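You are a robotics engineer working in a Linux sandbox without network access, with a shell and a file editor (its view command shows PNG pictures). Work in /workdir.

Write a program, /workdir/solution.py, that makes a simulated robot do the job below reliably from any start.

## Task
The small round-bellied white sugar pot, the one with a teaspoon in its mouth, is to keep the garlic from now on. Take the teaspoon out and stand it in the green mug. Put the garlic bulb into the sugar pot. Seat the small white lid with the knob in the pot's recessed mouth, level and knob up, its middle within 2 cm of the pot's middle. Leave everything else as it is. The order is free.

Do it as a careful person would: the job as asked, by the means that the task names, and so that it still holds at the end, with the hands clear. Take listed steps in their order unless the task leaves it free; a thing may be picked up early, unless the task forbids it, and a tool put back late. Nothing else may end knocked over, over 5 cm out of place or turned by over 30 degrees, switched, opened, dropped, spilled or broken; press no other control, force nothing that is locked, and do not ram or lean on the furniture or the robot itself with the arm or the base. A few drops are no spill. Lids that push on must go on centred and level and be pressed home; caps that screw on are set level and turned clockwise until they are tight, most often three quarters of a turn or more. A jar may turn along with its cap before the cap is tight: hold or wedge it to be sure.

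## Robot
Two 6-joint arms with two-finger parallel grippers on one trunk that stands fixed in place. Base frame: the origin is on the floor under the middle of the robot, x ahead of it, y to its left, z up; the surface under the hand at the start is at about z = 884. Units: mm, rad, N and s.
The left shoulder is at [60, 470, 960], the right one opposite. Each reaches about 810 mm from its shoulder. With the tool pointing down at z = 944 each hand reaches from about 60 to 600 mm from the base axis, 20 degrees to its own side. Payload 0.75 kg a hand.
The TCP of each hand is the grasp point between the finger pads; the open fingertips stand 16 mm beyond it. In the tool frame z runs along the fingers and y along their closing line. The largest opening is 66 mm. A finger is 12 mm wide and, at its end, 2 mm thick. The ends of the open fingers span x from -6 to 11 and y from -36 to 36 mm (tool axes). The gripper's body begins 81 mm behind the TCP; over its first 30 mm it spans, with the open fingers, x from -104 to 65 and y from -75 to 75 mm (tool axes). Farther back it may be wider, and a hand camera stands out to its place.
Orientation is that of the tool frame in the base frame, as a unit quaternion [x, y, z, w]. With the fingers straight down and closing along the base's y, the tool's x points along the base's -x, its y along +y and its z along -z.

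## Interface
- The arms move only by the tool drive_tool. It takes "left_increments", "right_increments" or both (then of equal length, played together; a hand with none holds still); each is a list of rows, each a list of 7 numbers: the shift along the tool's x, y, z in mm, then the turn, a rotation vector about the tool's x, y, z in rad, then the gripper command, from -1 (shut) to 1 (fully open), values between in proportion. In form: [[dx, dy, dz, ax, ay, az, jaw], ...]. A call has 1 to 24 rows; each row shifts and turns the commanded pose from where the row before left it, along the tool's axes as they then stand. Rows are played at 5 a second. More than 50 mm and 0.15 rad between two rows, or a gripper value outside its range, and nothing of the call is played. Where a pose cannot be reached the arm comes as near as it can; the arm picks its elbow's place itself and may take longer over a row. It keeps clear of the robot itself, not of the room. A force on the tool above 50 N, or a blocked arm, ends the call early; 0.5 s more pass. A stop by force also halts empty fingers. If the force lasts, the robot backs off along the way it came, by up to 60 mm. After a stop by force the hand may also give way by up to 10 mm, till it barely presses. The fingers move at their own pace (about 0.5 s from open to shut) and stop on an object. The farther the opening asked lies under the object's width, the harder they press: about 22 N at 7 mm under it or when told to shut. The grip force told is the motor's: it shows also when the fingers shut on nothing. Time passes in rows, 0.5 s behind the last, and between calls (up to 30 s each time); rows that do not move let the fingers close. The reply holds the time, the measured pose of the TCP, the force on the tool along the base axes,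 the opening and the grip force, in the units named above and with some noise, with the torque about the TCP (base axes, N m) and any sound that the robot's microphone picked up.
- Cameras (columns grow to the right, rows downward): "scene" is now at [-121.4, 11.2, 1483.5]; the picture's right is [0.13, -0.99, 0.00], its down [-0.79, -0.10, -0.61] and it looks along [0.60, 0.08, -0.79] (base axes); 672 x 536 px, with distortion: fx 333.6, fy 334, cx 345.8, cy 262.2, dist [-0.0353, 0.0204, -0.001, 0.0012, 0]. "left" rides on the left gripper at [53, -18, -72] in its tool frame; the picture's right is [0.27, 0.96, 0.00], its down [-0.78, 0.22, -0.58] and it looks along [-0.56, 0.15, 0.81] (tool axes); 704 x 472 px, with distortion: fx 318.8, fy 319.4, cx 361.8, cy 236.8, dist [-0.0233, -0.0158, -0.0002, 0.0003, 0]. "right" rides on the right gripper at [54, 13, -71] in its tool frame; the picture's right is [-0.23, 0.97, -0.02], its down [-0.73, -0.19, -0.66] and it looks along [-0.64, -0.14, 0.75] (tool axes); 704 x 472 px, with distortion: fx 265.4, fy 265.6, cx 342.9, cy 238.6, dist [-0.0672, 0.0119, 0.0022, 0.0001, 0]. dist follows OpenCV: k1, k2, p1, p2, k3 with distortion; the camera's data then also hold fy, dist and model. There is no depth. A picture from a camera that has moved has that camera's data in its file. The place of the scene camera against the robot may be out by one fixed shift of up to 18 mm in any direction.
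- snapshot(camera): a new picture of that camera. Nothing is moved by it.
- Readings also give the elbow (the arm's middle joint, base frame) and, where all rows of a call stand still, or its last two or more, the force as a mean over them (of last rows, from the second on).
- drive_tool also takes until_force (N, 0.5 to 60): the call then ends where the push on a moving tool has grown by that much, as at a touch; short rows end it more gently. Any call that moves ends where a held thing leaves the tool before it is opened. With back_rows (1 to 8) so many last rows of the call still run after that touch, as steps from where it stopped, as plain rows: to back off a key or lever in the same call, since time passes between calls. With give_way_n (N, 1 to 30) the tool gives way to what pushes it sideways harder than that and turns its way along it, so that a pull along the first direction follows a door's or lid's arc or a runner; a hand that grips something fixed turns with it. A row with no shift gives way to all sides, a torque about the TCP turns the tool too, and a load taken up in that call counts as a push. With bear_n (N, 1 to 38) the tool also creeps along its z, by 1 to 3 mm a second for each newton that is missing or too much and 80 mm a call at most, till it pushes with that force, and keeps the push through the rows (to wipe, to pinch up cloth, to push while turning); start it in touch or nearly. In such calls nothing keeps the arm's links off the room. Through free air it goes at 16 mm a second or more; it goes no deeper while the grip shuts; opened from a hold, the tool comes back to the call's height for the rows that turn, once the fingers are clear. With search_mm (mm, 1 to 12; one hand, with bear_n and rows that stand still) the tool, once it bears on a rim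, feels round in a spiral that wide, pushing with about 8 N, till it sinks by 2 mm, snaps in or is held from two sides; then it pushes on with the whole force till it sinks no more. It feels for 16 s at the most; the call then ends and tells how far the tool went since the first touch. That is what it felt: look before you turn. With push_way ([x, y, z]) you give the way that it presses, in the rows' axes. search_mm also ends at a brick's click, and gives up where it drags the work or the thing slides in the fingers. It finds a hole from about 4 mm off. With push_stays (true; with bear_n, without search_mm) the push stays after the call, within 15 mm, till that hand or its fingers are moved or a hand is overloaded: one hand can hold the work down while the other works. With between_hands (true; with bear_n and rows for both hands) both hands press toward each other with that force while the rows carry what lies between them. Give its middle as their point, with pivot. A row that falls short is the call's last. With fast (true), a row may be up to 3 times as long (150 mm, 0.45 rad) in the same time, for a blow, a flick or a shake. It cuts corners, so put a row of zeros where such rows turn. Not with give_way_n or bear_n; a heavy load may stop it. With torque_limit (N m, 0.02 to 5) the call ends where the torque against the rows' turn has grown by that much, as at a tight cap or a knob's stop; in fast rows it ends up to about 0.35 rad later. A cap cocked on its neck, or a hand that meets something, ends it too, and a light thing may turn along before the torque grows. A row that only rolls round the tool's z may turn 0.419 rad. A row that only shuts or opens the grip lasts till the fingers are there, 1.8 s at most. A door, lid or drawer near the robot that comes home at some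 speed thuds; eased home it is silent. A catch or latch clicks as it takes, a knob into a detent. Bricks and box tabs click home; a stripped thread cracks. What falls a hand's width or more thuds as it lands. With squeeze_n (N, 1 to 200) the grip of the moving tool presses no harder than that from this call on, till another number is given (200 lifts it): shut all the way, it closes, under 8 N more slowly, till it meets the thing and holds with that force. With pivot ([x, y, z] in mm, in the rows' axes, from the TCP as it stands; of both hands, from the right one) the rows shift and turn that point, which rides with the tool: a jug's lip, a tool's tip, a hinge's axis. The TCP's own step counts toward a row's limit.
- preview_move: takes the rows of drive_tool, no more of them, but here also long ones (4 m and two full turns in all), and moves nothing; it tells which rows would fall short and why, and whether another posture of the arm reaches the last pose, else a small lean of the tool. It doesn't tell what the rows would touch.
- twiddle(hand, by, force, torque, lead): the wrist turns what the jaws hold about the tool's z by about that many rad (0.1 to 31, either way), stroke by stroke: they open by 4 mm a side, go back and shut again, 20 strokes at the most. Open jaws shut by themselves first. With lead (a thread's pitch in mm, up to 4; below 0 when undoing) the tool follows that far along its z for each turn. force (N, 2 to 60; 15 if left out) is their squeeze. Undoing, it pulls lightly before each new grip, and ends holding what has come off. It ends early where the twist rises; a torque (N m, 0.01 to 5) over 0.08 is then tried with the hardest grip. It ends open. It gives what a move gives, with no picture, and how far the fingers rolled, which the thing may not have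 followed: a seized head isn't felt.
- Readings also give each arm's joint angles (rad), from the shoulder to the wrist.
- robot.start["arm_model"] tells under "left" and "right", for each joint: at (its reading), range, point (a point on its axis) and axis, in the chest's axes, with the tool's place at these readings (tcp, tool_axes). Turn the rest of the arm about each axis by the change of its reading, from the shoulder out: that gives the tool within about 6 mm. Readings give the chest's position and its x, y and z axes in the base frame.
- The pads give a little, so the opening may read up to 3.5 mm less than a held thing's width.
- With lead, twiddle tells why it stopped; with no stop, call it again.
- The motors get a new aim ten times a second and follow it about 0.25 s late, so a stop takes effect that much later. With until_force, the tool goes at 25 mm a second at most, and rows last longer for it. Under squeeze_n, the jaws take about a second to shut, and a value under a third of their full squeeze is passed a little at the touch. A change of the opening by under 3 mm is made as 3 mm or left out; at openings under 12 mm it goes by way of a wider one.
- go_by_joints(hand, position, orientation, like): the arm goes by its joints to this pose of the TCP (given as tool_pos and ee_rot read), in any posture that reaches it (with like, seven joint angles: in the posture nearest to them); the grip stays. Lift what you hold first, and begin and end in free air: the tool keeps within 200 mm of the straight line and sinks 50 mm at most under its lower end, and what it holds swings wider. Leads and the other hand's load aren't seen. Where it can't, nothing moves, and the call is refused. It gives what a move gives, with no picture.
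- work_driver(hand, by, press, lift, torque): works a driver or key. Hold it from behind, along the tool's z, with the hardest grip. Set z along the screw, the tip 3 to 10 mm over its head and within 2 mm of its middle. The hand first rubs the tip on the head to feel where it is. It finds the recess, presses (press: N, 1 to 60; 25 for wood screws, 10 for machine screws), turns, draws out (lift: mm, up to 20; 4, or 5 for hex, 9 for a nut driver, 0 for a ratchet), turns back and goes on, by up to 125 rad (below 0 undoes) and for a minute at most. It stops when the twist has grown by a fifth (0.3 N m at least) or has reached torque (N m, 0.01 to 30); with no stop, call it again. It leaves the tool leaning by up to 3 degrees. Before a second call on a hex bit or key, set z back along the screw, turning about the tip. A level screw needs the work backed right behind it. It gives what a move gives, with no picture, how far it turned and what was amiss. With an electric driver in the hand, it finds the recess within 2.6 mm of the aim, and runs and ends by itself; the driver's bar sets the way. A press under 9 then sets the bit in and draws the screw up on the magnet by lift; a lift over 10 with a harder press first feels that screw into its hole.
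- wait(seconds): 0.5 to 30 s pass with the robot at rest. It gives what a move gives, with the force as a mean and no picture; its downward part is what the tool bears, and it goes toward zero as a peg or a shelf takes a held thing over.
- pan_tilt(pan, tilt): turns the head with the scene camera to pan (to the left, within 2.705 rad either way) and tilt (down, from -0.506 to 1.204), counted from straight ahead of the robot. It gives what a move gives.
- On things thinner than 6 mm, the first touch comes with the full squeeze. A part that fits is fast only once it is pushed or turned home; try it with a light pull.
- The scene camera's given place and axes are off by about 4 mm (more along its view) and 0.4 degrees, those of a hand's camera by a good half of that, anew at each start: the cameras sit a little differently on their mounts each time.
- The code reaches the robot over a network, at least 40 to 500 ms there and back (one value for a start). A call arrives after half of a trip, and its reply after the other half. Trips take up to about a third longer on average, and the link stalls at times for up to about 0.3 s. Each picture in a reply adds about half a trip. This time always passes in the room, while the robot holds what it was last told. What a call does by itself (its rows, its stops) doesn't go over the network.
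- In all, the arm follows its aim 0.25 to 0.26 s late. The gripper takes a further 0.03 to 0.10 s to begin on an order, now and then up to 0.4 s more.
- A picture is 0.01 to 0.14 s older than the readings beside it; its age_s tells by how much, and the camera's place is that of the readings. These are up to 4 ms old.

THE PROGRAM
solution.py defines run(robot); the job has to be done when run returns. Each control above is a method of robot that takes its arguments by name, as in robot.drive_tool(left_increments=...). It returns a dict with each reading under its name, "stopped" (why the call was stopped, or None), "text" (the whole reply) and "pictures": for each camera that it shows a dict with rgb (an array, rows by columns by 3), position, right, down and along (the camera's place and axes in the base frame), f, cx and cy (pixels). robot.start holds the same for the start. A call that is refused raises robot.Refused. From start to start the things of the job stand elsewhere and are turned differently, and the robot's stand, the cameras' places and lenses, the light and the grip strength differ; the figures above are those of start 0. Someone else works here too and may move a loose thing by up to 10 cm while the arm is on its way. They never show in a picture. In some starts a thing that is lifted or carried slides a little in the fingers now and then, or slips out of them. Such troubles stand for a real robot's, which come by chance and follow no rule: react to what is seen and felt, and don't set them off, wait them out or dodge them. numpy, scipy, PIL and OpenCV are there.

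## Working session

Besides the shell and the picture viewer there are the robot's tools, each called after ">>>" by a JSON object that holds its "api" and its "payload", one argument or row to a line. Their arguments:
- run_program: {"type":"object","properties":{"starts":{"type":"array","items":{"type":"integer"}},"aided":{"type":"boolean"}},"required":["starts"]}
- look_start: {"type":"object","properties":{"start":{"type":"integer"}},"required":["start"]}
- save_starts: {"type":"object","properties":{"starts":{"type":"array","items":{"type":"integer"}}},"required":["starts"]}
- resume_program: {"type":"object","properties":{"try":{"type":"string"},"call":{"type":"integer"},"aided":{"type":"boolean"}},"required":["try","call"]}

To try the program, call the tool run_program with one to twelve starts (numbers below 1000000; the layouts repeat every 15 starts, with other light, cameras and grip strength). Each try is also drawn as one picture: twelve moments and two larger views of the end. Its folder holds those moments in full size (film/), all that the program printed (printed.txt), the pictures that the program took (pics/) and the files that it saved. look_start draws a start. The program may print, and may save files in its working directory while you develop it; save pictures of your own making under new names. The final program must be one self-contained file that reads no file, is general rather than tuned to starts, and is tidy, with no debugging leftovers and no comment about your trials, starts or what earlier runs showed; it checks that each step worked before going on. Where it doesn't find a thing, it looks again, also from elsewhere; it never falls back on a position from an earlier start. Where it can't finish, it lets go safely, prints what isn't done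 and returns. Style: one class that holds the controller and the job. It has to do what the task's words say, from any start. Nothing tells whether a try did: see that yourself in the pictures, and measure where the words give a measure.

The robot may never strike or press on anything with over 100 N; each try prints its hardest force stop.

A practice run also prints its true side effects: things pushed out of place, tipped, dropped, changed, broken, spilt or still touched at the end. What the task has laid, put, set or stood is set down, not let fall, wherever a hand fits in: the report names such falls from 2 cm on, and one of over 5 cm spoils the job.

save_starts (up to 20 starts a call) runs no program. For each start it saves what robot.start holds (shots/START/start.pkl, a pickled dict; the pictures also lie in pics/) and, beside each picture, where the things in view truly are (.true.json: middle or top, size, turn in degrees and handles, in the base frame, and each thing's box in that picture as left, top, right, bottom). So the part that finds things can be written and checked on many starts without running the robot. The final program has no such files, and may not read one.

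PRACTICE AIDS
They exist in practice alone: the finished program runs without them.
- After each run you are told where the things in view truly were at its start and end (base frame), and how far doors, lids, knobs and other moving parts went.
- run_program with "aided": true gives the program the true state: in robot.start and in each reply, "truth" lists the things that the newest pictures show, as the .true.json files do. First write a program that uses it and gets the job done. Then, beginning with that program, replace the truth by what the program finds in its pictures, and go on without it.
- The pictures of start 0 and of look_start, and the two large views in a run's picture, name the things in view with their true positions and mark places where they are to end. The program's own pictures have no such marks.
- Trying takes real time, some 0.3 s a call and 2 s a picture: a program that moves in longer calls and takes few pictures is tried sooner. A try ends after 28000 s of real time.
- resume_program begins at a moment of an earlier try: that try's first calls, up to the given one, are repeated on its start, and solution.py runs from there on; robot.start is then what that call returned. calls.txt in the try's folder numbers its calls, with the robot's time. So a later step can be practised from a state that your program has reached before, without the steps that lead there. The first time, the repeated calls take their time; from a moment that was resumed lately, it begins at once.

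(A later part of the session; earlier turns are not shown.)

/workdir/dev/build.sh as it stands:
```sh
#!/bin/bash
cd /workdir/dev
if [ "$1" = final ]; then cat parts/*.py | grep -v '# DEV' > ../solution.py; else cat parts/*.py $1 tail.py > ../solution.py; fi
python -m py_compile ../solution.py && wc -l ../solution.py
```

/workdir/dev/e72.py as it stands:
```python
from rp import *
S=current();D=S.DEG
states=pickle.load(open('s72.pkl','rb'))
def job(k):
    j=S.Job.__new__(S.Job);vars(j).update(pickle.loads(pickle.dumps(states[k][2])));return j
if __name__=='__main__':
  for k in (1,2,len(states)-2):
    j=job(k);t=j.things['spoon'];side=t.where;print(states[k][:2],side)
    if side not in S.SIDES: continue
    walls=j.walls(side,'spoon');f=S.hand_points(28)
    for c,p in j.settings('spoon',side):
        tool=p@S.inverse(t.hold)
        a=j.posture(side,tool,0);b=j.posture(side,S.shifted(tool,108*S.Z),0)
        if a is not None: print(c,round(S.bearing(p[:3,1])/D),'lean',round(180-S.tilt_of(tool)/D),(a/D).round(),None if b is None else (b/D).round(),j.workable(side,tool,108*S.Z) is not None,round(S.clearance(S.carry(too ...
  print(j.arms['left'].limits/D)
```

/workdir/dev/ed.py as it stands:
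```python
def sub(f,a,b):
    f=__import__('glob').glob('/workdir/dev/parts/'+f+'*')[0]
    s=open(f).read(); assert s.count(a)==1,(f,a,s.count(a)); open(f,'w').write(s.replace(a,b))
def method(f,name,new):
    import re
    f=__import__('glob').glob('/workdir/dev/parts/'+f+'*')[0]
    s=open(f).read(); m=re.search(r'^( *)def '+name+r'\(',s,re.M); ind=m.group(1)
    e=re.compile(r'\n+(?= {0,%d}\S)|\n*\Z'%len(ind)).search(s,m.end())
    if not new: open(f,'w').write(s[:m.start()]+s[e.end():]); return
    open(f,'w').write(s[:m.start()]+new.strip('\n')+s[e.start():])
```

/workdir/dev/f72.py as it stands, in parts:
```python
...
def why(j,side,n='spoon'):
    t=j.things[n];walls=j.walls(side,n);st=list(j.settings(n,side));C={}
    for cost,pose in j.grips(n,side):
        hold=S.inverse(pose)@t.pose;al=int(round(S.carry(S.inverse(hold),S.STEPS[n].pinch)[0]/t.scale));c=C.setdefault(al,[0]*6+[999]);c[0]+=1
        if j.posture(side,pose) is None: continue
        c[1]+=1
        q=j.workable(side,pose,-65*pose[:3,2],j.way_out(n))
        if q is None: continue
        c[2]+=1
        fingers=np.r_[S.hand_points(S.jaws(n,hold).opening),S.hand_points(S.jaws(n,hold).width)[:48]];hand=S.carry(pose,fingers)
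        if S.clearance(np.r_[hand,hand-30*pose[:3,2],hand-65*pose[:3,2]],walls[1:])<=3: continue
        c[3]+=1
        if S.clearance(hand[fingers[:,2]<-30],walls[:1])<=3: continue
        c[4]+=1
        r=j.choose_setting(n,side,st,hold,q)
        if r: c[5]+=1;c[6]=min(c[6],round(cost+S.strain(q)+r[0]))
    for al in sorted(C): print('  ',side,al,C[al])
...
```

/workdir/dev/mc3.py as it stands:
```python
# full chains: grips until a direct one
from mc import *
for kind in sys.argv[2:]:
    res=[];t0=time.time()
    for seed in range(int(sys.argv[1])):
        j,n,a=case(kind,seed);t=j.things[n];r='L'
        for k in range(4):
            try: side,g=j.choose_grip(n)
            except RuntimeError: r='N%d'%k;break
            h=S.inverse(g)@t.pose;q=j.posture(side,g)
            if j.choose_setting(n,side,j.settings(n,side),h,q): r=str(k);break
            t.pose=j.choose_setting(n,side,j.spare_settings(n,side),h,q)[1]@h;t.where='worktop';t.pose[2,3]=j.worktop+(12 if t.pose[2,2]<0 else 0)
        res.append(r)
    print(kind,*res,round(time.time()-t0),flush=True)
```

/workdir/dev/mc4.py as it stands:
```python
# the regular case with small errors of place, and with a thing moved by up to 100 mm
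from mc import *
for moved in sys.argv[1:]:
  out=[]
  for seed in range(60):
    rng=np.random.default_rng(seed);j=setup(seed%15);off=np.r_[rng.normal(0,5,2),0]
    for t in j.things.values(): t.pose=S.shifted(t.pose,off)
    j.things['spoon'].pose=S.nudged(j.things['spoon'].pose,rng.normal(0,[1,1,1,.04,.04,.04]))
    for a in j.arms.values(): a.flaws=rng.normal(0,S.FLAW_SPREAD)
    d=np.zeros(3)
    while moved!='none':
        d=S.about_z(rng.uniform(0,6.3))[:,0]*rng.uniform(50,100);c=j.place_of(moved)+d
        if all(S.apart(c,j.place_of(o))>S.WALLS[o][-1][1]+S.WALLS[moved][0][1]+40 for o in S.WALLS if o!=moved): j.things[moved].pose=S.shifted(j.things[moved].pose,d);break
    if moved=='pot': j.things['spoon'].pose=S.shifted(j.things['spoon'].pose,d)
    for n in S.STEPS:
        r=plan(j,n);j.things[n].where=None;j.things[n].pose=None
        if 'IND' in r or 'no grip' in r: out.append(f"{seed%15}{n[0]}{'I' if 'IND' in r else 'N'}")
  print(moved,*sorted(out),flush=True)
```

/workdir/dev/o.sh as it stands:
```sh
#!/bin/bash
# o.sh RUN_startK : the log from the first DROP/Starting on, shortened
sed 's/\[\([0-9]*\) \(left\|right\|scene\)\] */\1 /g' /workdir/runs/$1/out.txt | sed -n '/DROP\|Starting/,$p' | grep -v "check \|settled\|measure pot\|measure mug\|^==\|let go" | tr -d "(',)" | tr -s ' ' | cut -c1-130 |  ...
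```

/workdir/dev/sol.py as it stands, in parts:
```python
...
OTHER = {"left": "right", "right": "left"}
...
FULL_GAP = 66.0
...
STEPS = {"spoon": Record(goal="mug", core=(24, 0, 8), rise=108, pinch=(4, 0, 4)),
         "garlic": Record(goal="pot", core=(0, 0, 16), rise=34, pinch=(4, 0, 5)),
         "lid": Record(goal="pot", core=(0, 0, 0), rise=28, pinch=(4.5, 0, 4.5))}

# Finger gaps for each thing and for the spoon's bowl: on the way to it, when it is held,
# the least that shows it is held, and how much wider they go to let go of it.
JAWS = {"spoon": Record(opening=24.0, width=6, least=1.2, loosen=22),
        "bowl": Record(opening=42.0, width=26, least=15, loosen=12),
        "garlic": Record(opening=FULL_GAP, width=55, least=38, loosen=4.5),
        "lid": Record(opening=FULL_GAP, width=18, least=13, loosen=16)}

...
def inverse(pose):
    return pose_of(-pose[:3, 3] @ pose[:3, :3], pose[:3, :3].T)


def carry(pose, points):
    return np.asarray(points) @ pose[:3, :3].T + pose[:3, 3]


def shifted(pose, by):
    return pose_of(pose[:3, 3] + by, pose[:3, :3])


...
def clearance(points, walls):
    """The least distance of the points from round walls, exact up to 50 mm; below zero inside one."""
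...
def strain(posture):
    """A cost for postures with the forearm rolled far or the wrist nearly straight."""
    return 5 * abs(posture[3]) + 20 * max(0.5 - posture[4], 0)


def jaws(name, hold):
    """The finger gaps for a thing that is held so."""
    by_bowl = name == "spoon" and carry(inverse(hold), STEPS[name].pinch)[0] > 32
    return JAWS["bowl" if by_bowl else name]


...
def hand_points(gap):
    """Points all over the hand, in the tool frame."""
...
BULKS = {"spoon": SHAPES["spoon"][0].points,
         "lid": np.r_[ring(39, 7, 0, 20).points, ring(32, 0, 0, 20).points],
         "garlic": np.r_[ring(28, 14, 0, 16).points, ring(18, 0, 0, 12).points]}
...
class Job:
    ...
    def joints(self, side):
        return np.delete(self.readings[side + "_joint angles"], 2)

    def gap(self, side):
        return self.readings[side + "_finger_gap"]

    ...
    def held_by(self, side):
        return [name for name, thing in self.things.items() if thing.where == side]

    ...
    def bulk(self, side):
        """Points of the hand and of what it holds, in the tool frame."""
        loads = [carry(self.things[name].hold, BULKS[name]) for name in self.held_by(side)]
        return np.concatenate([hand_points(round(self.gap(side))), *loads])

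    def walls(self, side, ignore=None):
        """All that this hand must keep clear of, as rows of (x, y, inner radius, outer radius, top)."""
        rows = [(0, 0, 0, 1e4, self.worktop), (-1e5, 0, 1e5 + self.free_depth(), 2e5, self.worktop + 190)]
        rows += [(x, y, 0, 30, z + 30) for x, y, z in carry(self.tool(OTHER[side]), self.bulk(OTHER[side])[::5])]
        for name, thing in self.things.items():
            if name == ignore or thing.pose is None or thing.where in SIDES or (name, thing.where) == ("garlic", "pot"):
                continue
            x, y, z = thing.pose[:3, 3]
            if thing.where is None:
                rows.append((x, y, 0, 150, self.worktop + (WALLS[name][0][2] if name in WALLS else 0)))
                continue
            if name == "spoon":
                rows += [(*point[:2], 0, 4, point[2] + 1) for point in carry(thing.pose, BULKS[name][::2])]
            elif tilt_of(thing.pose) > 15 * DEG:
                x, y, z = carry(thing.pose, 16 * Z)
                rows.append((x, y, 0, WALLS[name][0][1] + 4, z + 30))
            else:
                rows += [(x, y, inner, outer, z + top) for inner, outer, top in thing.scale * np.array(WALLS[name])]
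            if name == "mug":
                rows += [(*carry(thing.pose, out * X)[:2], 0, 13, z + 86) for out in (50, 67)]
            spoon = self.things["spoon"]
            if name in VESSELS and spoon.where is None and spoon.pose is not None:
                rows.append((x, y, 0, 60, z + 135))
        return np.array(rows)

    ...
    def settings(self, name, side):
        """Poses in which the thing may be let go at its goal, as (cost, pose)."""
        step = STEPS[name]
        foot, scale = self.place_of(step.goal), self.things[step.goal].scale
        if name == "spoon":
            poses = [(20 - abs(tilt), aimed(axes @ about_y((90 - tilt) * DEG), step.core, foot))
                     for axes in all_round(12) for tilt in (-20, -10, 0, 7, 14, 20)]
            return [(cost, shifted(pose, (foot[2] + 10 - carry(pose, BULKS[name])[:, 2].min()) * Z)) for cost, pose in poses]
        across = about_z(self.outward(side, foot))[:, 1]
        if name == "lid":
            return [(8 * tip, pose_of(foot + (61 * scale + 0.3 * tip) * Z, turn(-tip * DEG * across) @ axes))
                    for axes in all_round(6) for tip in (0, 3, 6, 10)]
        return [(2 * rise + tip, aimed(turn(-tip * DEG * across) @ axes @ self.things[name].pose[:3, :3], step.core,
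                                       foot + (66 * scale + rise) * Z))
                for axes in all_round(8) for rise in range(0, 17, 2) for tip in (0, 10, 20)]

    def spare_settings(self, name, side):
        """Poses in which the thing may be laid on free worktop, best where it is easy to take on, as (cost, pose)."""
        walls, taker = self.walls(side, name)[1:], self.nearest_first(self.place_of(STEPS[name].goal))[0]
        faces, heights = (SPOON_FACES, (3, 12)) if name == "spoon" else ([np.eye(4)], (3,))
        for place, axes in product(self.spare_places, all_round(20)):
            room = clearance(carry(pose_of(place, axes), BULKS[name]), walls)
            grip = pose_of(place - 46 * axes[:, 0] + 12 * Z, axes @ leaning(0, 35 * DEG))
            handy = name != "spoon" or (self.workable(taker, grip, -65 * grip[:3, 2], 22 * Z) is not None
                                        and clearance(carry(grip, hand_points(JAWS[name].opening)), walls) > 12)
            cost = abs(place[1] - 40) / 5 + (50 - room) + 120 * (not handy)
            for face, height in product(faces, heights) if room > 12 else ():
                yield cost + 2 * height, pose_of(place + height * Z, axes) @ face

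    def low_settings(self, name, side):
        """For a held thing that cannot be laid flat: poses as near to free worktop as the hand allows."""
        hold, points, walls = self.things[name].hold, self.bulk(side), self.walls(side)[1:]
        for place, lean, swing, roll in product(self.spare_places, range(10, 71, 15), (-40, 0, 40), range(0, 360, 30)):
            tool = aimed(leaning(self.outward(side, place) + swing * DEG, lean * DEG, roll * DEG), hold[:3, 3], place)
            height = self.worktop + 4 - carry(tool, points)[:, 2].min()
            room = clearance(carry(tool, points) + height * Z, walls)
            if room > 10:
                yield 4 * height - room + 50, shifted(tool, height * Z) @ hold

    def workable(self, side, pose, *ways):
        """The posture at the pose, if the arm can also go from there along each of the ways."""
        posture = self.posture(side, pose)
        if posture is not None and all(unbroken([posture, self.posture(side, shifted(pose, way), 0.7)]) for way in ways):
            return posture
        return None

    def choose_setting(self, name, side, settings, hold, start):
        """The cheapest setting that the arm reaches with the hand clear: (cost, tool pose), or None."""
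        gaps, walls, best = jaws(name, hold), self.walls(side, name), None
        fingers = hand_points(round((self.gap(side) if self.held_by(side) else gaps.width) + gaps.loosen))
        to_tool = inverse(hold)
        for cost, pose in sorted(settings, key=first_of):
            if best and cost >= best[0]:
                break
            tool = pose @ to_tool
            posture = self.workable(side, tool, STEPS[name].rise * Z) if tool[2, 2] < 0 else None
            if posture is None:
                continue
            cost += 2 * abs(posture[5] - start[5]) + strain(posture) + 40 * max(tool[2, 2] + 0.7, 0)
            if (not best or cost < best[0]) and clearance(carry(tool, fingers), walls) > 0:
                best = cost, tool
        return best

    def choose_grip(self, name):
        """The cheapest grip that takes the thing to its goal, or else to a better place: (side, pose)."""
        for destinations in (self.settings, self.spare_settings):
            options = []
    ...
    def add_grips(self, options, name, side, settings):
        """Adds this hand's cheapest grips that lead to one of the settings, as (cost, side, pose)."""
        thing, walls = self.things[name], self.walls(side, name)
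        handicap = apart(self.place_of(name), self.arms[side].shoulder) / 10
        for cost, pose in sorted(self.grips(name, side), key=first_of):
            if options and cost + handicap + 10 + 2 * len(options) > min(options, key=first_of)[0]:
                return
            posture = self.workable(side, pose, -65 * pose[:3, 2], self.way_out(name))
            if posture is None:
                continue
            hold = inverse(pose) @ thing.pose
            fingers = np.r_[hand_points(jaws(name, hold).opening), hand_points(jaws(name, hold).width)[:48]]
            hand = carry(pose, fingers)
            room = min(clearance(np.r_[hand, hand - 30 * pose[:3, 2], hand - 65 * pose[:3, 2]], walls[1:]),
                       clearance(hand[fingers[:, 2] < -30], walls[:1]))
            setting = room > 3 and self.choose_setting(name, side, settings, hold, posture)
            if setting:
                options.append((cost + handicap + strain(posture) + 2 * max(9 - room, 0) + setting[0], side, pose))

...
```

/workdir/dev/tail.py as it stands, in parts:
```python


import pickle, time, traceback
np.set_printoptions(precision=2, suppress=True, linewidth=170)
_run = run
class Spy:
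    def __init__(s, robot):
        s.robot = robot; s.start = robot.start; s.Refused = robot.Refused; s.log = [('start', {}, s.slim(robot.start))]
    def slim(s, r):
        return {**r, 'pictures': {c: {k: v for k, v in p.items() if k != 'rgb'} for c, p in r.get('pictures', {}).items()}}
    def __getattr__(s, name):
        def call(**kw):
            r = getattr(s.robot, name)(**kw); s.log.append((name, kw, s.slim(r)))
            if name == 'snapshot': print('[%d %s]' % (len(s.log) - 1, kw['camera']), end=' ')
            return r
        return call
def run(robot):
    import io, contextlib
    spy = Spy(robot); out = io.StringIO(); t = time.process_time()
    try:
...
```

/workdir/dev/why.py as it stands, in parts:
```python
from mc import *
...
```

```bash
cd /workdir/dev; cp -r parts parts_022; cat > /tmp/e.py <<'EOF'
import sys;sys.path.insert(0,'/workdir/dev')
from ed import *
sub('40','''    def walls(self, side, ignore=None):
        """All that this hand must keep clear of, as rows of (x, y, inner radius, outer radius, top)."""
''','''    def walls(self, side):
        """All that this hand must keep clear of just now: the obstacles, and the other hand."""
        other = carry(self.tool(OTHER[side]), self.bulk(OTHER[side])[::5])
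        return np.r_[self.obstacles(), [(x, y, 0, 30, z + 30) for x, y, z in other]]

    def obstacles(self, ignore=None):
        """The worktop and all that stands on it, as rows of (x, y, inner radius, outer radius, top)."""
''')
sub('40','''        rows += [(x, y, 0, 30, z + 30) for x, y, z in carry(self.tool(OTHER[side]), self.bulk(OTHER[side])[::5])]
''','')
sub('60','walls, taker = self.walls(side, name)[1:]','walls, taker = self.obstacles(name)[1:]')
sub('60','self.bulk(side), self.walls(side)[1:]','self.bulk(side), self.obstacles()[1:]')
sub('60','thing, walls = self.things[name], self.walls(side, name)','thing, walls = self.things[name], self.obstacles(name)')
method('60','choose_setting','''
    def choose_setting(self, name, side, settings, hold, start):
        """The cheapest setting that the arm reaches with the hand clear: (cost, tool pose), or None."""
        gaps, walls, best = jaws(name, hold), self.obstacles(name), None
        fingers = hand_points(round((self.gap(side) if self.held_by(side) else gaps.width) + gaps.loosen))
        to_tool = inverse(hold)
        for cost, pose in sorted(settings, key=first_of):
            if best and cost >= best[0]:
                break
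            tool = pose @ to_tool
            posture = self.workable(side, tool, STEPS[name].rise * Z) if tool[2, 2] < 0 else None
            if posture is None:
                continue
            cost += 2 * abs(posture[5] - start[5]) + strain(posture) + 40 * max(tool[2, 2] + 0.7, 0)
            room = clearance(carry(tool, fingers), walls) if not best or cost < best[0] else 0
            cost += 4 * max(gaps.room - room, 0)
            if room > 0 and (not best or cost < best[0]):
                best = cost, tool
        return best
''')
sub('60','''            return [(cost, shifted(pose, (foot[2] + 10 - carry(pose, BULKS[name])[:, 2].min()) * Z)) for cost, pose in poses]
''','''            return [(cost + 3 * rise, shifted(pose, (foot[2] + 10 + rise - carry(pose, BULKS[name])[:, 2].min()) * Z))
                    for cost, pose in poses for rise in (0, 6, 12)]
''')
sub('00','''# Finger gaps for each thing and for the spoon's bowl: on the way to it, when it is held,
# the least that shows it is held, and how much wider they go to let go of it.
JAWS = {"spoon": Record(opening=24.0, width=6, least=1.2, loosen=22),
        "bowl": Record(opening=42.0, width=26, least=15, loosen=12),
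        "garlic": Record(opening=FULL_GAP, width=55, least=38, loosen=4.5),
        "lid": Record(opening=FULL_GAP, width=18, least=13, loosen=16)}''','''# Finger gaps for each thing and for the spoon's bowl: on the way to it, when it is held, the least that
# shows it is held, and how much wider they go to let go of it; then the room that they like to have there.
JAWS = {"spoon": Record(opening=24.0, width=6, least=1.2, loosen=22, room=5),
        "bowl": Record(opening=42.0, width=26, least=15, loosen=12, room=0),
        "garlic": Record(opening=FULL_GAP, width=55, least=38, loosen=4.5, room=0),
        "lid": Record(opening=FULL_GAP, width=18, least=13, loosen=16, room=0)}''')
EOF
python /tmp/e.py
sed -i "s/j.walls('left',\([a-z']*\))/j.obstacles(\1)/g; s/j.walls(side,\([a-z']*\))/j.obstacles(\1)/g" mc.py why.py e72.py f72.py
cat > g72.py <<'EOF'
from f72 import *
import time
for k in (0,3,4,7):
    j=job(k);t=j.things['spoon'];t0=time.time();side,g=j.choose_grip('spoon');h=S.inverse(g)@t.pose
    r=j.choose_setting('spoon',side,j.settings('spoon',side),h,j.posture(side,g))
    print(k,side,S.carry(S.inverse(h),S.STEPS['spoon'].pinch)[0].round(),r and round(r[0]),round(time.time()-t0,1))
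j=job(2);t=j.things['spoon'];r=j.choose_setting('spoon','left',j.settings('spoon','left'),t.hold,j.joints('left'));print(r and r[0])
EOF
python g72.py; grep -h "grip .* at" ../runs/02[12]*/out.txt | head -0; for d in ../runs/022*; do grep -m1 "grip " $d/out.txt | cut -c1-34; done
```

```text
0 left -55.0 11 0.3
3 left -27.0 5 2.1
4 left -27.0 5 1.8
7 left -27.0 5 2.8
30.952450546705162
  grip left lean 35 at -16.0 [ 48.
  grip left lean 35 at -54.0 [ 36.
  grip left lean 36 at -54.0 [ 34.
  grip left lean 35 at -53.0 [ 44.
  grip left lean 35 at -16.0 [ 39.
  grip left lean 35 at -53.0 [ 40.
  grip left lean 33 at -16.0 [ 47.
  grip left lean 35 at -53.0 [ 45.
  grip left lean 35 at -56.0 [ 47.
  grip left lean 35 at -59.0 [ 36.
```

```bash
cd /workdir/dev; grep -c obstacles parts/*.py; (timeout 500 python mc4.py none > o1.txt 2>&1 &  timeout 500 python mc3.py 30 flat > o2.txt 2>&1 & timeout 500 python mc3.py 30 pot rim > o3.txt 2>&1 & timeout 500 python mc4.py mug > o4.txt 2>&1 & wait); tail -n 3 o1.txt o2.txt o3.txt o4.txt; cat x3.py
```

```text
parts/00_head.py:0
parts/10_geom.py:0
parts/20_shapes.py:0
parts/30_class.py:0
parts/40_plan.py:3
parts/50_see.py:0
parts/60_job.py:4
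==> o1.txt <==
none

==> o2.txt <==
flat 0 0 N0 0 0 N0 1 0 1 N0 1 1 N0 1 1 1 0 N0 0 0 0 0 1 0 0 1 0 N0 1 0 45

==> o3.txt <==
pot 0 0 0 2 0 0 0 0 0 0 0 0 0 0 0 0 1 N0 0 0 0 0 0 0 0 0 0 0 0 0 61
rim 0 0 0 L 0 0 0 0 0 0 0 0 0 1 0 0 0 0 L 0 0 0 0 0 0 0 0 0 0 0 29

==> o4.txt <==
mug


def true_of(j, name):
    key = {'lid': 'sugar bowl lid', 'garlic': 'garlic bulb', 'spoon': 'teaspoon'}[name]
    for l in j.robot.log[::-1]:
        for t in l[2].get('truth', []):
            if t['name'] == key and 'centre' in t: return np.array(t['centre']) - j.worktop * Z, t.get('tilt'), t.get('yaw')

DROPS = {'spoon': 1, 'garlic': 0, 'lid': 1}
RNG = np.random.default_rng()
_drive, _pick, _find = Job.drive, Job.pick_up, Job.find
def drive(self, side, commands, gaps=None):
    held = self.held_by(side)
    if gaps is None and held and DROPS[held[0]] > 0 and len(commands) > 8:
        DROPS[held[0]] -= 1
        k = int(RNG.uniform(0, 0.85) * (len(commands) - 4)); arm = self.arms[side]
        _drive(self, side, commands[:k + 3] + commands[k + 2:k + 3] * 3, [0] * k + [min(self.gap(side) + 9, 66)] * 2 + [0] * 4)
        arm.command, arm.aim = self.read_pose(side), self.joints(side)
        arm.command = commands[k + 2]; arm.bias, arm.heading = np.zeros(6), np.zeros(6)
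        print('DROP', held[0], k, len(commands), (self.tool(side) @ self.things[held[0]].hold)[:3, 3] - self.worktop * Z, 'pot', self.place_of('pot')[:2], 'gap', self.gap(side))
        self.lose_load(side); raise RuntimeError('let go')
    _drive(self, side, commands, gaps)
def find(self, name):
    try: _find(self, name)
    finally:
        if name in STEPS: print('truth', true_of(self, name), 'call', len(self.robot.log) - 1)
Job.drive, Job.find = drive, find
```

```bash
cd /workdir/dev; sed -i "s/^DROPS = .*/DROPS = {'spoon': 1, 'garlic': 0, 'lid': 0}/" x3.py; ./build.sh x3.py
```

```text
1541 ../solution.py
```

>>> {"api": "run_program", "payload": {
  "starts": [72,42,31,33,36,39,40,43],
  "aided": true
}}

```text
start 72: the program ran to its end; ended at 237 s after 107 calls; force stops 0; side effects: none; picture: runs/023_start72/film.png
truly, at the start (base frame, mm): teaspoon middle [507.0, 11.0, 1005.0], turned -69.0 degrees; garlic bulb middle [434.0, 239.0, 959.0], turned 136.0 degrees; sugar bowl middle [507.0, 11.0, 966.0], turned -69.0 degrees; sugar bowl lid middle [579.0, -242.0, 951.0], turned -23.0 degrees; mug middle [570.0, 183.0, 981.0], turned 31.0 degrees
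truly, at the end (base frame, mm): teaspoon middle [588.0, -121.0, 940.0], turned -48.0 degrees; mug top [555.0, 174.0, 940.0], turned 31.0 degrees; garlic bulb middle [434.0, 239.0, 959.0], turned 136.0 degrees; sugar bowl middle [507.0, 11.0, 966.0], turned -69.0 degrees; sugar bowl lid middle [579.0, -242.0, 951.0], turned -23.0 degrees
truly, parts that move: dial turns from 0 (shut) to 355 (open) degrees: 0 at the start, 0 to 0 on the way, 0 at the end; right hot plate heat dial turns from 210 (shut) to 0 (open) degrees: 210 at the start, 210 to 210 on the way, 210 at the end; left hot plate heat dial turns from 210 (shut) to 0 (open) degrees: 210 at the start, 210 to 210 on the way, 210 at the end; kitchen scale tare button slides from 0 (shut) to 2 (open) mm: -0 at the start, -0 to -0 on the way, -0 at the end; left unit top drawer slides from 0 (shut) to 388 (open) mm: 67.9 at the start, 67.9 to 67.9 on the way, 67.9 at the end
cpu 50

start 42: the program ran to its end; ended at 460 s after 253 calls; force stops 0; side effects: none; picture: runs/023_start42/film.png
truly, at the start (base frame, mm): teaspoon middle [507.0, 11.0, 1005.0], turned -69.0 degrees; mug top [555.0, 174.0, 940.0], turned 31.0 degrees; garlic bulb middle [434.0, 239.0, 959.0], turned 136.0 degrees; sugar bowl middle [507.0, 11.0, 966.0], turned -69.0 degrees; sugar bowl lid middle [579.0, -242.0, 951.0], turned -23.0 degrees; mug middle [570.0, 183.0, 981.0], turned 31.0 degrees
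truly, at the end (base frame, mm): teaspoon middle [561.0, 168.0, 998.0], turned 138.0 degrees; mug top [555.0, 174.0, 940.0], turned 31.0 degrees; garlic bulb middle [507.0, 12.0, 967.0], turned 120.0 degrees; sugar bowl middle [508.0, 10.0, 966.0], turned -69.0 degrees; sugar bowl lid middle [507.0, 10.0, 1011.0], turned 1.0 degrees
truly, parts that move: dial turns from 0 (shut) to 355 (open) degrees: 0 at the start, 0 to 0 on the way, 0 at the end; right hot plate heat dial turns from 210 (shut) to 0 (open) degrees: 210 at the start, 210 to 210 on the way, 210 at the end; left hot plate heat dial turns from 210 (shut) to 0 (open) degrees: 210 at the start, 210 to 210 on the way, 210 at the end; kitchen scale tare button slides from 0 (shut) to 2 (open) mm: -0 at the start, -0 to -0 on the way, -0 at the end; left unit top drawer slides from 0 (shut) to 388 (open) mm: 67.9 at the start, 67.9 to 67.9 on the way, 67.9 at the end
cpu 62

start 31: the program ran to its end; ended at 659 s after 304 calls; force stops 0; side effects: none; picture: runs/023_start31/film.png
truly, at the start (base frame, mm): teaspoon middle [432.0, -47.0, 999.0], turned -71.0 degrees; mug top [516.0, 261.0, 933.0], turned 32.0 degrees; garlic bulb middle [410.0, 176.0, 953.0], turned 111.0 degrees; sugar bowl middle [432.0, -47.0, 960.0], turned -71.0 degrees; sugar bowl lid middle [527.0, -179.0, 945.0], turned -130.0 degrees; mug middle [532.0, 271.0, 975.0], turned 32.0 degrees; kitchen scale tare button middle [623.0, -498.0, 951.0], slid to -0.0 (shut 0.0, open 2.0); dial middle [612.0, -248.0, 975.0], turned to 0.0 degrees (shut 0.0, open 355.0); kitchen timer middle [612.0, -248.0, 944.0], turned -36.0 degrees
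truly, at the end (base frame, mm): teaspoon middle [530.0, 254.0, 995.0], turned 155.0 degrees; mug top [517.0, 262.0, 933.0], turned 32.0 degrees; sugar bowl middle [423.0, -36.0, 960.0], turned -86.0 degrees; sugar bowl lid middle [425.0, -36.0, 1005.0], turned -109.0 degrees; mug middle [532.0, 272.0, 975.0], turned 32.0 degrees; kitchen scale tare button middle [623.0, -498.0, 951.0], slid to -0.0 (shut 0.0, open 2.0); left hot plate heat dial middle [677.0, 480.0, 971.0], turned to 210.0 degrees (shut 210.0, open 0.0); dial middle [612.0, -248.0, 975.0], turned to 0.0 degrees (shut 0.0, open 355.0)
truly, parts that move: kitchen scale tare button slides from 0 (shut) to 2 (open) mm: -0 at the start, -0 to -0 on the way, -0 at the end; dial turns from 0 (shut) to 355 (open) degrees: 0 at the start, 0 to 0 on the way, 0 at the end; right hot plate heat dial turns from 210 (shut) to 0 (open) degrees: 210 at the start, 210 to 210 on the way, 210 at the end; left hot plate heat dial turns from 210 (shut) to 0 (open) degrees: 210 at the start, 210 to 210 on the way, 210 at the end
cpu 72

start 33: the program ran to its end; ended at 533 s after 256 calls; force stops 0; side effects: none; picture: runs/023_start33/film.png
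truly, at the start (base frame, mm): teaspoon middle [485.0, -78.0, 988.0], turned -76.0 degrees; mug top [561.0, 194.0, 924.0], turned 159.0 degrees; garlic bulb middle [493.0, 90.0, 943.0], turned -43.0 degrees; sugar bowl middle [485.0, -78.0, 950.0], turned -76.0 degrees; sugar bowl lid middle [464.0, -249.0, 935.0], turned 54.0 degrees; mug middle [545.0, 200.0, 965.0], turned 159.0 degrees
truly, at the end (base frame, mm): teaspoon middle [567.0, 187.0, 981.0], turned 139.0 degrees; mug top [561.0, 194.0, 924.0], turned 159.0 degrees; garlic bulb middle [487.0, -82.0, 951.0], turned -59.0 degrees; sugar bowl middle [485.0, -79.0, 950.0], turned -75.0 degrees; sugar bowl lid middle [486.0, -79.0, 994.0], turned 72.0 degrees; kitchen scale tare button middle [661.0, -532.0, 941.0], slid to -0.0 (shut 0.0, open 2.0); mug middle [545.0, 200.0, 965.0], turned 159.0 degrees
truly, parts that move: dial turns from 0 (shut) to 355 (open) degrees: 0 at the start, 0 to 0 on the way, 0 at the end; kitchen scale tare button slides from 0 (shut) to 2 (open) mm: -0 at the start, -0 to -0 on the way, -0 at the end; right hot plate heat dial turns from 210 (shut) to 0 (open) degrees: 210 at the start, 210 to 210 on the way, 210 at the end; left hot plate heat dial turns from 210 (shut) to 0 (open) degrees: 210 at the start, 210 to 210 on the way, 210 at the end; left unit top drawer slides from 0 (shut) to 380 (open) mm: 66.7 at the start, 66.7 to 66.7 on the way, 66.7 at the end
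cpu 62

start 36: the program ran to its end; ended at 337 s after 191 calls; force stops 0; side effects: none; picture: runs/023_start36/film.png
truly, at the start (base frame, mm): teaspoon middle [436.0, -30.0, 955.0], turned -85.0 degrees; garlic bulb middle [347.0, 216.0, 911.0], turned 177.0 degrees; sugar bowl middle [436.0, -30.0, 918.0], turned -85.0 degrees; sugar bowl lid middle [429.0, -313.0, 904.0], turned 149.0 degrees; mug middle [458.0, 167.0, 932.0], turned 95.0 degrees; dial middle [627.0, -240.0, 933.0], turned to 0.0 degrees (shut 0.0, open 355.0)
truly, at the end (base frame, mm): teaspoon middle [453.0, 154.0, 947.0], turned -48.0 degrees; mug top [462.0, 147.0, 893.0], turned 95.0 degrees; garlic bulb middle [435.0, -28.0, 919.0], turned 164.0 degrees; sugar bowl middle [437.0, -29.0, 918.0], turned -85.0 degrees; sugar bowl lid middle [436.0, -29.0, 961.0], turned 173.0 degrees; kitchen scale tare button middle [596.0, -465.0, 910.0], slid to -0.0 (shut 0.0, open 1.0); mug middle [460.0, 165.0, 932.0], turned 95.0 degrees; left hot plate heat dial middle [668.0, 454.0, 928.0], turned to 210.0 degrees (shut 210.0, open 0.0); hot plate plug middle [653.0, 711.0, 1062.0], turned 0.0 degrees
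truly, parts that move: dial turns from 0 (shut) to 355 (open) degrees: 0 at the start, 0 to 0 on the way, 0 at the end; right hot plate heat dial turns from 210 (shut) to 0 (open) degrees: 210 at the start, 210 to 210 on the way, 210 at the end; left hot plate heat dial turns from 210 (shut) to 0 (open) degrees: 210 at the start, 210 to 210 on the way, 210 at the end; kitchen scale tare button slides from 0 (shut) to 1 (open) mm: -0 at the start, -0 to -0 on the way, -0 at the end; left unit top drawer slides from 0 (shut) to 371 (open) mm: 0 at the start, 0 to 0 on the way, 0 at the end; left unit second drawer slides from 0 (shut) to 371 (open) mm: 0 at the start, 0 to 0 on the way, 0 at the end
cpu 33

start 39: the program ran to its end; ended at 381 s after 186 calls; force stops 0; side effects: none; picture: runs/023_start39/film.png
truly, at the start (base frame, mm): teaspoon middle [472.0, -16.0, 973.0], turned -84.0 degrees; mug top [542.0, 199.0, 910.0], turned -11.0 degrees; garlic bulb middle [444.0, 147.0, 928.0], turned -178.0 degrees; sugar bowl middle [472.0, -16.0, 935.0], turned -84.0 degrees; sugar bowl lid middle [491.0, -192.0, 921.0], turned 123.0 degrees; mug middle [559.0, 195.0, 950.0], turned -11.0 degrees; dial middle [609.0, -224.0, 950.0], turned to 0.0 degrees (shut 0.0, open 355.0); kitchen timer middle [609.0, -224.0, 920.0], turned -91.0 degrees
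truly, at the end (base frame, mm): teaspoon middle [549.0, 194.0, 967.0], turned 143.0 degrees; mug top [542.0, 199.0, 910.0], turned -11.0 degrees; garlic bulb middle [471.0, -17.0, 936.0], turned 173.0 degrees; sugar bowl middle [472.0, -16.0, 935.0], turned -84.0 degrees; sugar bowl lid middle [471.0, -16.0, 980.0], turned 141.0 degrees; kitchen scale tare button middle [627.0, -461.0, 927.0], slid to -0.0 (shut 0.0, open 2.0); mug middle [559.0, 195.0, 950.0], turned -11.0 degrees
truly, parts that move: dial turns from 0 (shut) to 355 (open) degrees: 0 at the start, 0 to 0 on the way, 0 at the end; kitchen scale tare button slides from 0 (shut) to 2 (open) mm: -0 at the start, -0 to -0 on the way, -0 at the end; right hot plate heat dial turns from 210 (shut) to 0 (open) degrees: 210 at the start, 210 to 210 on the way, 210 at the end; left hot plate heat dial turns from 210 (shut) to 0 (open) degrees: 210 at the start, 210 to 210 on the way, 210 at the end; left unit top drawer slides from 0 (shut) to 380 (open) mm: 63.8 at the start, 63.8 to 63.8 on the way, 63.8 at the end
cpu 31

start 40: the program ran to its end; ended at 319 s after 185 calls; force stops 0; side effects: none; picture: runs/023_start40/film.png
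truly, at the start (base frame, mm): teaspoon middle [421.0, 31.0, 971.0], turned -86.0 degrees; mug top [531.0, 242.0, 908.0], turned 156.0 degrees; garlic bulb middle [324.0, 147.0, 926.0], turned 0.0 degrees; sugar bowl middle [421.0, 30.0, 933.0], turned -86.0 degrees; sugar bowl lid middle [508.0, -124.0, 919.0], turned 179.0 degrees; mug middle [514.0, 250.0, 948.0], turned 156.0 degrees; dial middle [589.0, -180.0, 948.0], turned to 0.0 degrees (shut 0.0, open 355.0); kitchen timer middle [589.0, -180.0, 918.0], turned -49.0 degrees
truly, at the end (base frame, mm): teaspoon middle [536.0, 249.0, 965.0], turned -122.0 degrees; mug top [531.0, 242.0, 908.0], turned 156.0 degrees; garlic bulb middle [420.0, 31.0, 934.0], turned 0.0 degrees; sugar bowl middle [421.0, 30.0, 933.0], turned -86.0 degrees; sugar bowl lid middle [422.0, 31.0, 978.0], turned -169.0 degrees; mug middle [514.0, 250.0, 948.0], turned 156.0 degrees; left hot plate heat dial middle [621.0, 538.0, 944.0], turned to 210.0 degrees (shut 210.0, open 0.0); kitchen scale tare button middle [626.0, -406.0, 925.0], slid to -0.0 (shut 0.0, open 2.0); right hot plate heat dial middle [641.0, 309.0, 944.0], turned to 210.0 degrees (shut 210.0, open 0.0)
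truly, parts that move: dial turns from 0 (shut) to 355 (open) degrees: 0 at the start, 0 to 0 on the way, 0 at the end; right hot plate heat dial turns from 210 (shut) to 0 (open) degrees: 210 at the start, 210 to 210 on the way, 210 at the end; kitchen scale tare button slides from 0 (shut) to 2 (open) mm: -0 at the start, -0 to -0 on the way, -0 at the end; left hot plate heat dial turns from 210 (shut) to 0 (open) degrees: 210 at the start, 210 to 210 on the way, 210 at the end; left unit top drawer slides from 0 (shut) to 380 (open) mm: 0 at the start, 0 to 0 on the way, 0 at the end
cpu 32

start 43: the program ran to its end; ended at 333 s after 177 calls; force stops 0; side effects: none; picture: runs/023_start43/film.png
truly, at the start (base frame, mm): teaspoon middle [473.0, -32.0, 956.0], turned -80.0 degrees; mug top [558.0, 206.0, 894.0], turned -69.0 degrees; garlic bulb middle [443.0, 117.0, 912.0], turned -59.0 degrees; sugar bowl middle [473.0, -33.0, 918.0], turned -80.0 degrees; sugar bowl lid middle [430.0, -296.0, 904.0], turned 42.0 degrees; mug middle [564.0, 189.0, 933.0], turned -69.0 degrees; dial middle [644.0, -251.0, 933.0], turned to 0.0 degrees (shut 0.0, open 355.0); kitchen timer middle [644.0, -251.0, 904.0], turned -112.0 degrees
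truly, at the end (base frame, mm): teaspoon middle [572.0, 199.0, 953.0], turned 150.0 degrees; mug top [558.0, 206.0, 894.0], turned -69.0 degrees; garlic bulb middle [472.0, -32.0, 920.0], turned -67.0 degrees; sugar bowl middle [472.0, -32.0, 918.0], turned -83.0 degrees; sugar bowl lid middle [473.0, -33.0, 962.0], turned 66.0 degrees; kitchen scale tare button middle [579.0, -477.0, 910.0], slid to -0.0 (shut 0.0, open 1.0); mug middle [564.0, 189.0, 933.0], turned -69.0 degrees
truly, parts that move: dial turns from 0 (shut) to 355 (open) degrees: 0 at the start, 0 to 0 on the way, 0 at the end; kitchen scale tare button slides from 0 (shut) to 1 (open) mm: -0 at the start, -0 to -0 on the way, -0 at the end; right hot plate heat dial turns from 210 (shut) to 0 (open) degrees: 210 at the start, 210 to 210 on the way, 210 at the end; left hot plate heat dial turns from 210 (shut) to 0 (open) degrees: 210 at the start, 210 to 210 on the way, 210 at the end; left unit top drawer slides from 0 (shut) to 370 (open) mm: 0 at the start, 0 to 0 on the way, 0 at the end; left unit second drawer slides from 0 (shut) to 370 (open) mm: 0 at the start, 0 to 0 on the way, 0 at the end
cpu 31
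```

```bash
cd /workdir/dev; ./o.sh 023_start72 | head -40; echo; ./o.sh 023_start31 | head -40
```

```text
DROP spoon 0 25 [504.79 14.27 91.46] pot [503.7 12.15] gap 0.0
 recognise spoon [worktop 0.0 pot 0.31 rim 0.3] [464.44 44.46 67.67] tilt 70.3
 recognise spoon [worktop 0.19 pot 0.3 rim 0.31] [512.45 39.6 64.46] tilt 11.4
87 lead spoon [ 612.79 -159.73 941.52]
89 91 93 recognise spoon [worktop 0.7] [ 584.38 -120.11 -1.62] tilt 8.6
truth array[ 588. -121. 6.48] 13 -48.0 call 93
 grip right lean 23 at -0.0 [ 36.98 48.82 36.57 -10.65 75.45 -90.47]
95 measure spoon right [ 584.91 -120.44 931.89] [ 0.54 -0.33] 0.67
Starting over with the spoon: no grip reaches the spoon
Giving up: the spoon would not go into the mug
Not done: the spoon is not in the mug; the garlic is not in the pot; the lid is not in the pot

DROP spoon 5 24 [456.49 14.12 117.3 ] pot [432.22 -47.34] gap 0.0
 recognise spoon [worktop 0.03 pot 0.79 rim 0.33] [451.83 -24.76 51.04] tilt 45.5
truth array[447. -28. 57.21] 45 -131.0 call 75
 grip left lean 59 at -47.0 [ 64.78 42.61 51.84 -59.66 70.95 -65.88]
77 measure spoon left [451.19 -24.64 977.83] [-0.64 0.12] 0.76
80 measure spoon left [452.42 -24.06 978.19] [1.03 0.34] 0.37
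 gap 0.0
86 hold 0.18 [ 8.81 0. 15.87 -0. 24. 0. ] 0.0
 hold 0.25 [ 10.99 -2.77 24.59 -88.27 18.6 20.01] 0.0
Starting over with the spoon: the fingers missed the spoon
 recognise spoon [worktop 0.18 pot 0.74 rim 0.38] [448.17 -21.77 53.99] tilt 48.5
truth array[446. -26. 57.21] 47 -143.0 call 101
 grip right lean 44 at -37.0 [ 43.42 26.17 71.92 21.01 42.31 -11.7 ]
103 measure spoon right [450.41 -21.87 980.78] [ 2.24 -0.09] 0.59
106 measure spoon right [448.07 -21.89 981.4 ] [ 0.47 -0.18] 0.74
 gap 7.2
Starting over with the spoon: this grip cannot bring the spoon to the mug
131 133 135 recognise spoon [worktop 0.58 pot 0.24 rim 0.25] [ 478.03 -109.5 -1.46] tilt 8.3
truth array[ 477. -109. 7.21] 13 21.0 call 135
 grip right lean 33 at -17.0 [ 45.63 19.22 93.23 -19.43 40.45 -142.96]
137 measure spoon right [ 475.8 -109.14 925.33] [-2.24 0.36] 0.76
140 measure spoon right [ 480.04 -109.54 924.38] [ 1.16 -0.14] 0.68
 gap 6.1
Starting over with the spoon: this grip cannot bring the spoon to the mug
165 167 169 recognise spoon [worktop 0.58 pot 0.34 rim 0.17] [419.07 67.85 -0.65] tilt 2.3
truth array[418. 68. 7.21] 0 19.0 call 169
 grip left lean 34 at -27.0 [ 64.35 33.76 69.36 -36.24 76.81 -87.69]
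171 measure spoon left [421.44 67.92 926.13] [2.37 0.07] 0.69
174 measure spoon left [417.23 66.81 925.66] [-1.54 -0.91] 0.53
 gap 6.8
189 hold 0.61 [-0.06 -0.88 2.26 -3.8 0.77 -0.27] 6.5
195 hold 0.52 [-1.27 -0.22 -2.33 3.14 -0.97 1.39] 6.5
 set lean 34 z 70.02661405822789
 recognise spoon [worktop 0.06 mug 0.64] [522.21 257.06 71.86] tilt 124.1
 grip left lean 25 at 0.0 [ 37.7 7.09 106.98 8.67 41.91 160.43]
217 measure garlic left [409.41 174.83 926.79] [-0.1 -0.12] 0.62
219 measure garlic left [409.93 175.51 926.79] [0.52 0.54] 0.53
 gap 58.1
228 hold 0.54 [-0.43 -0.13 0.67 -0. -0. -0. ] 58.1
 set lean 26 z 60.139037010937614
```

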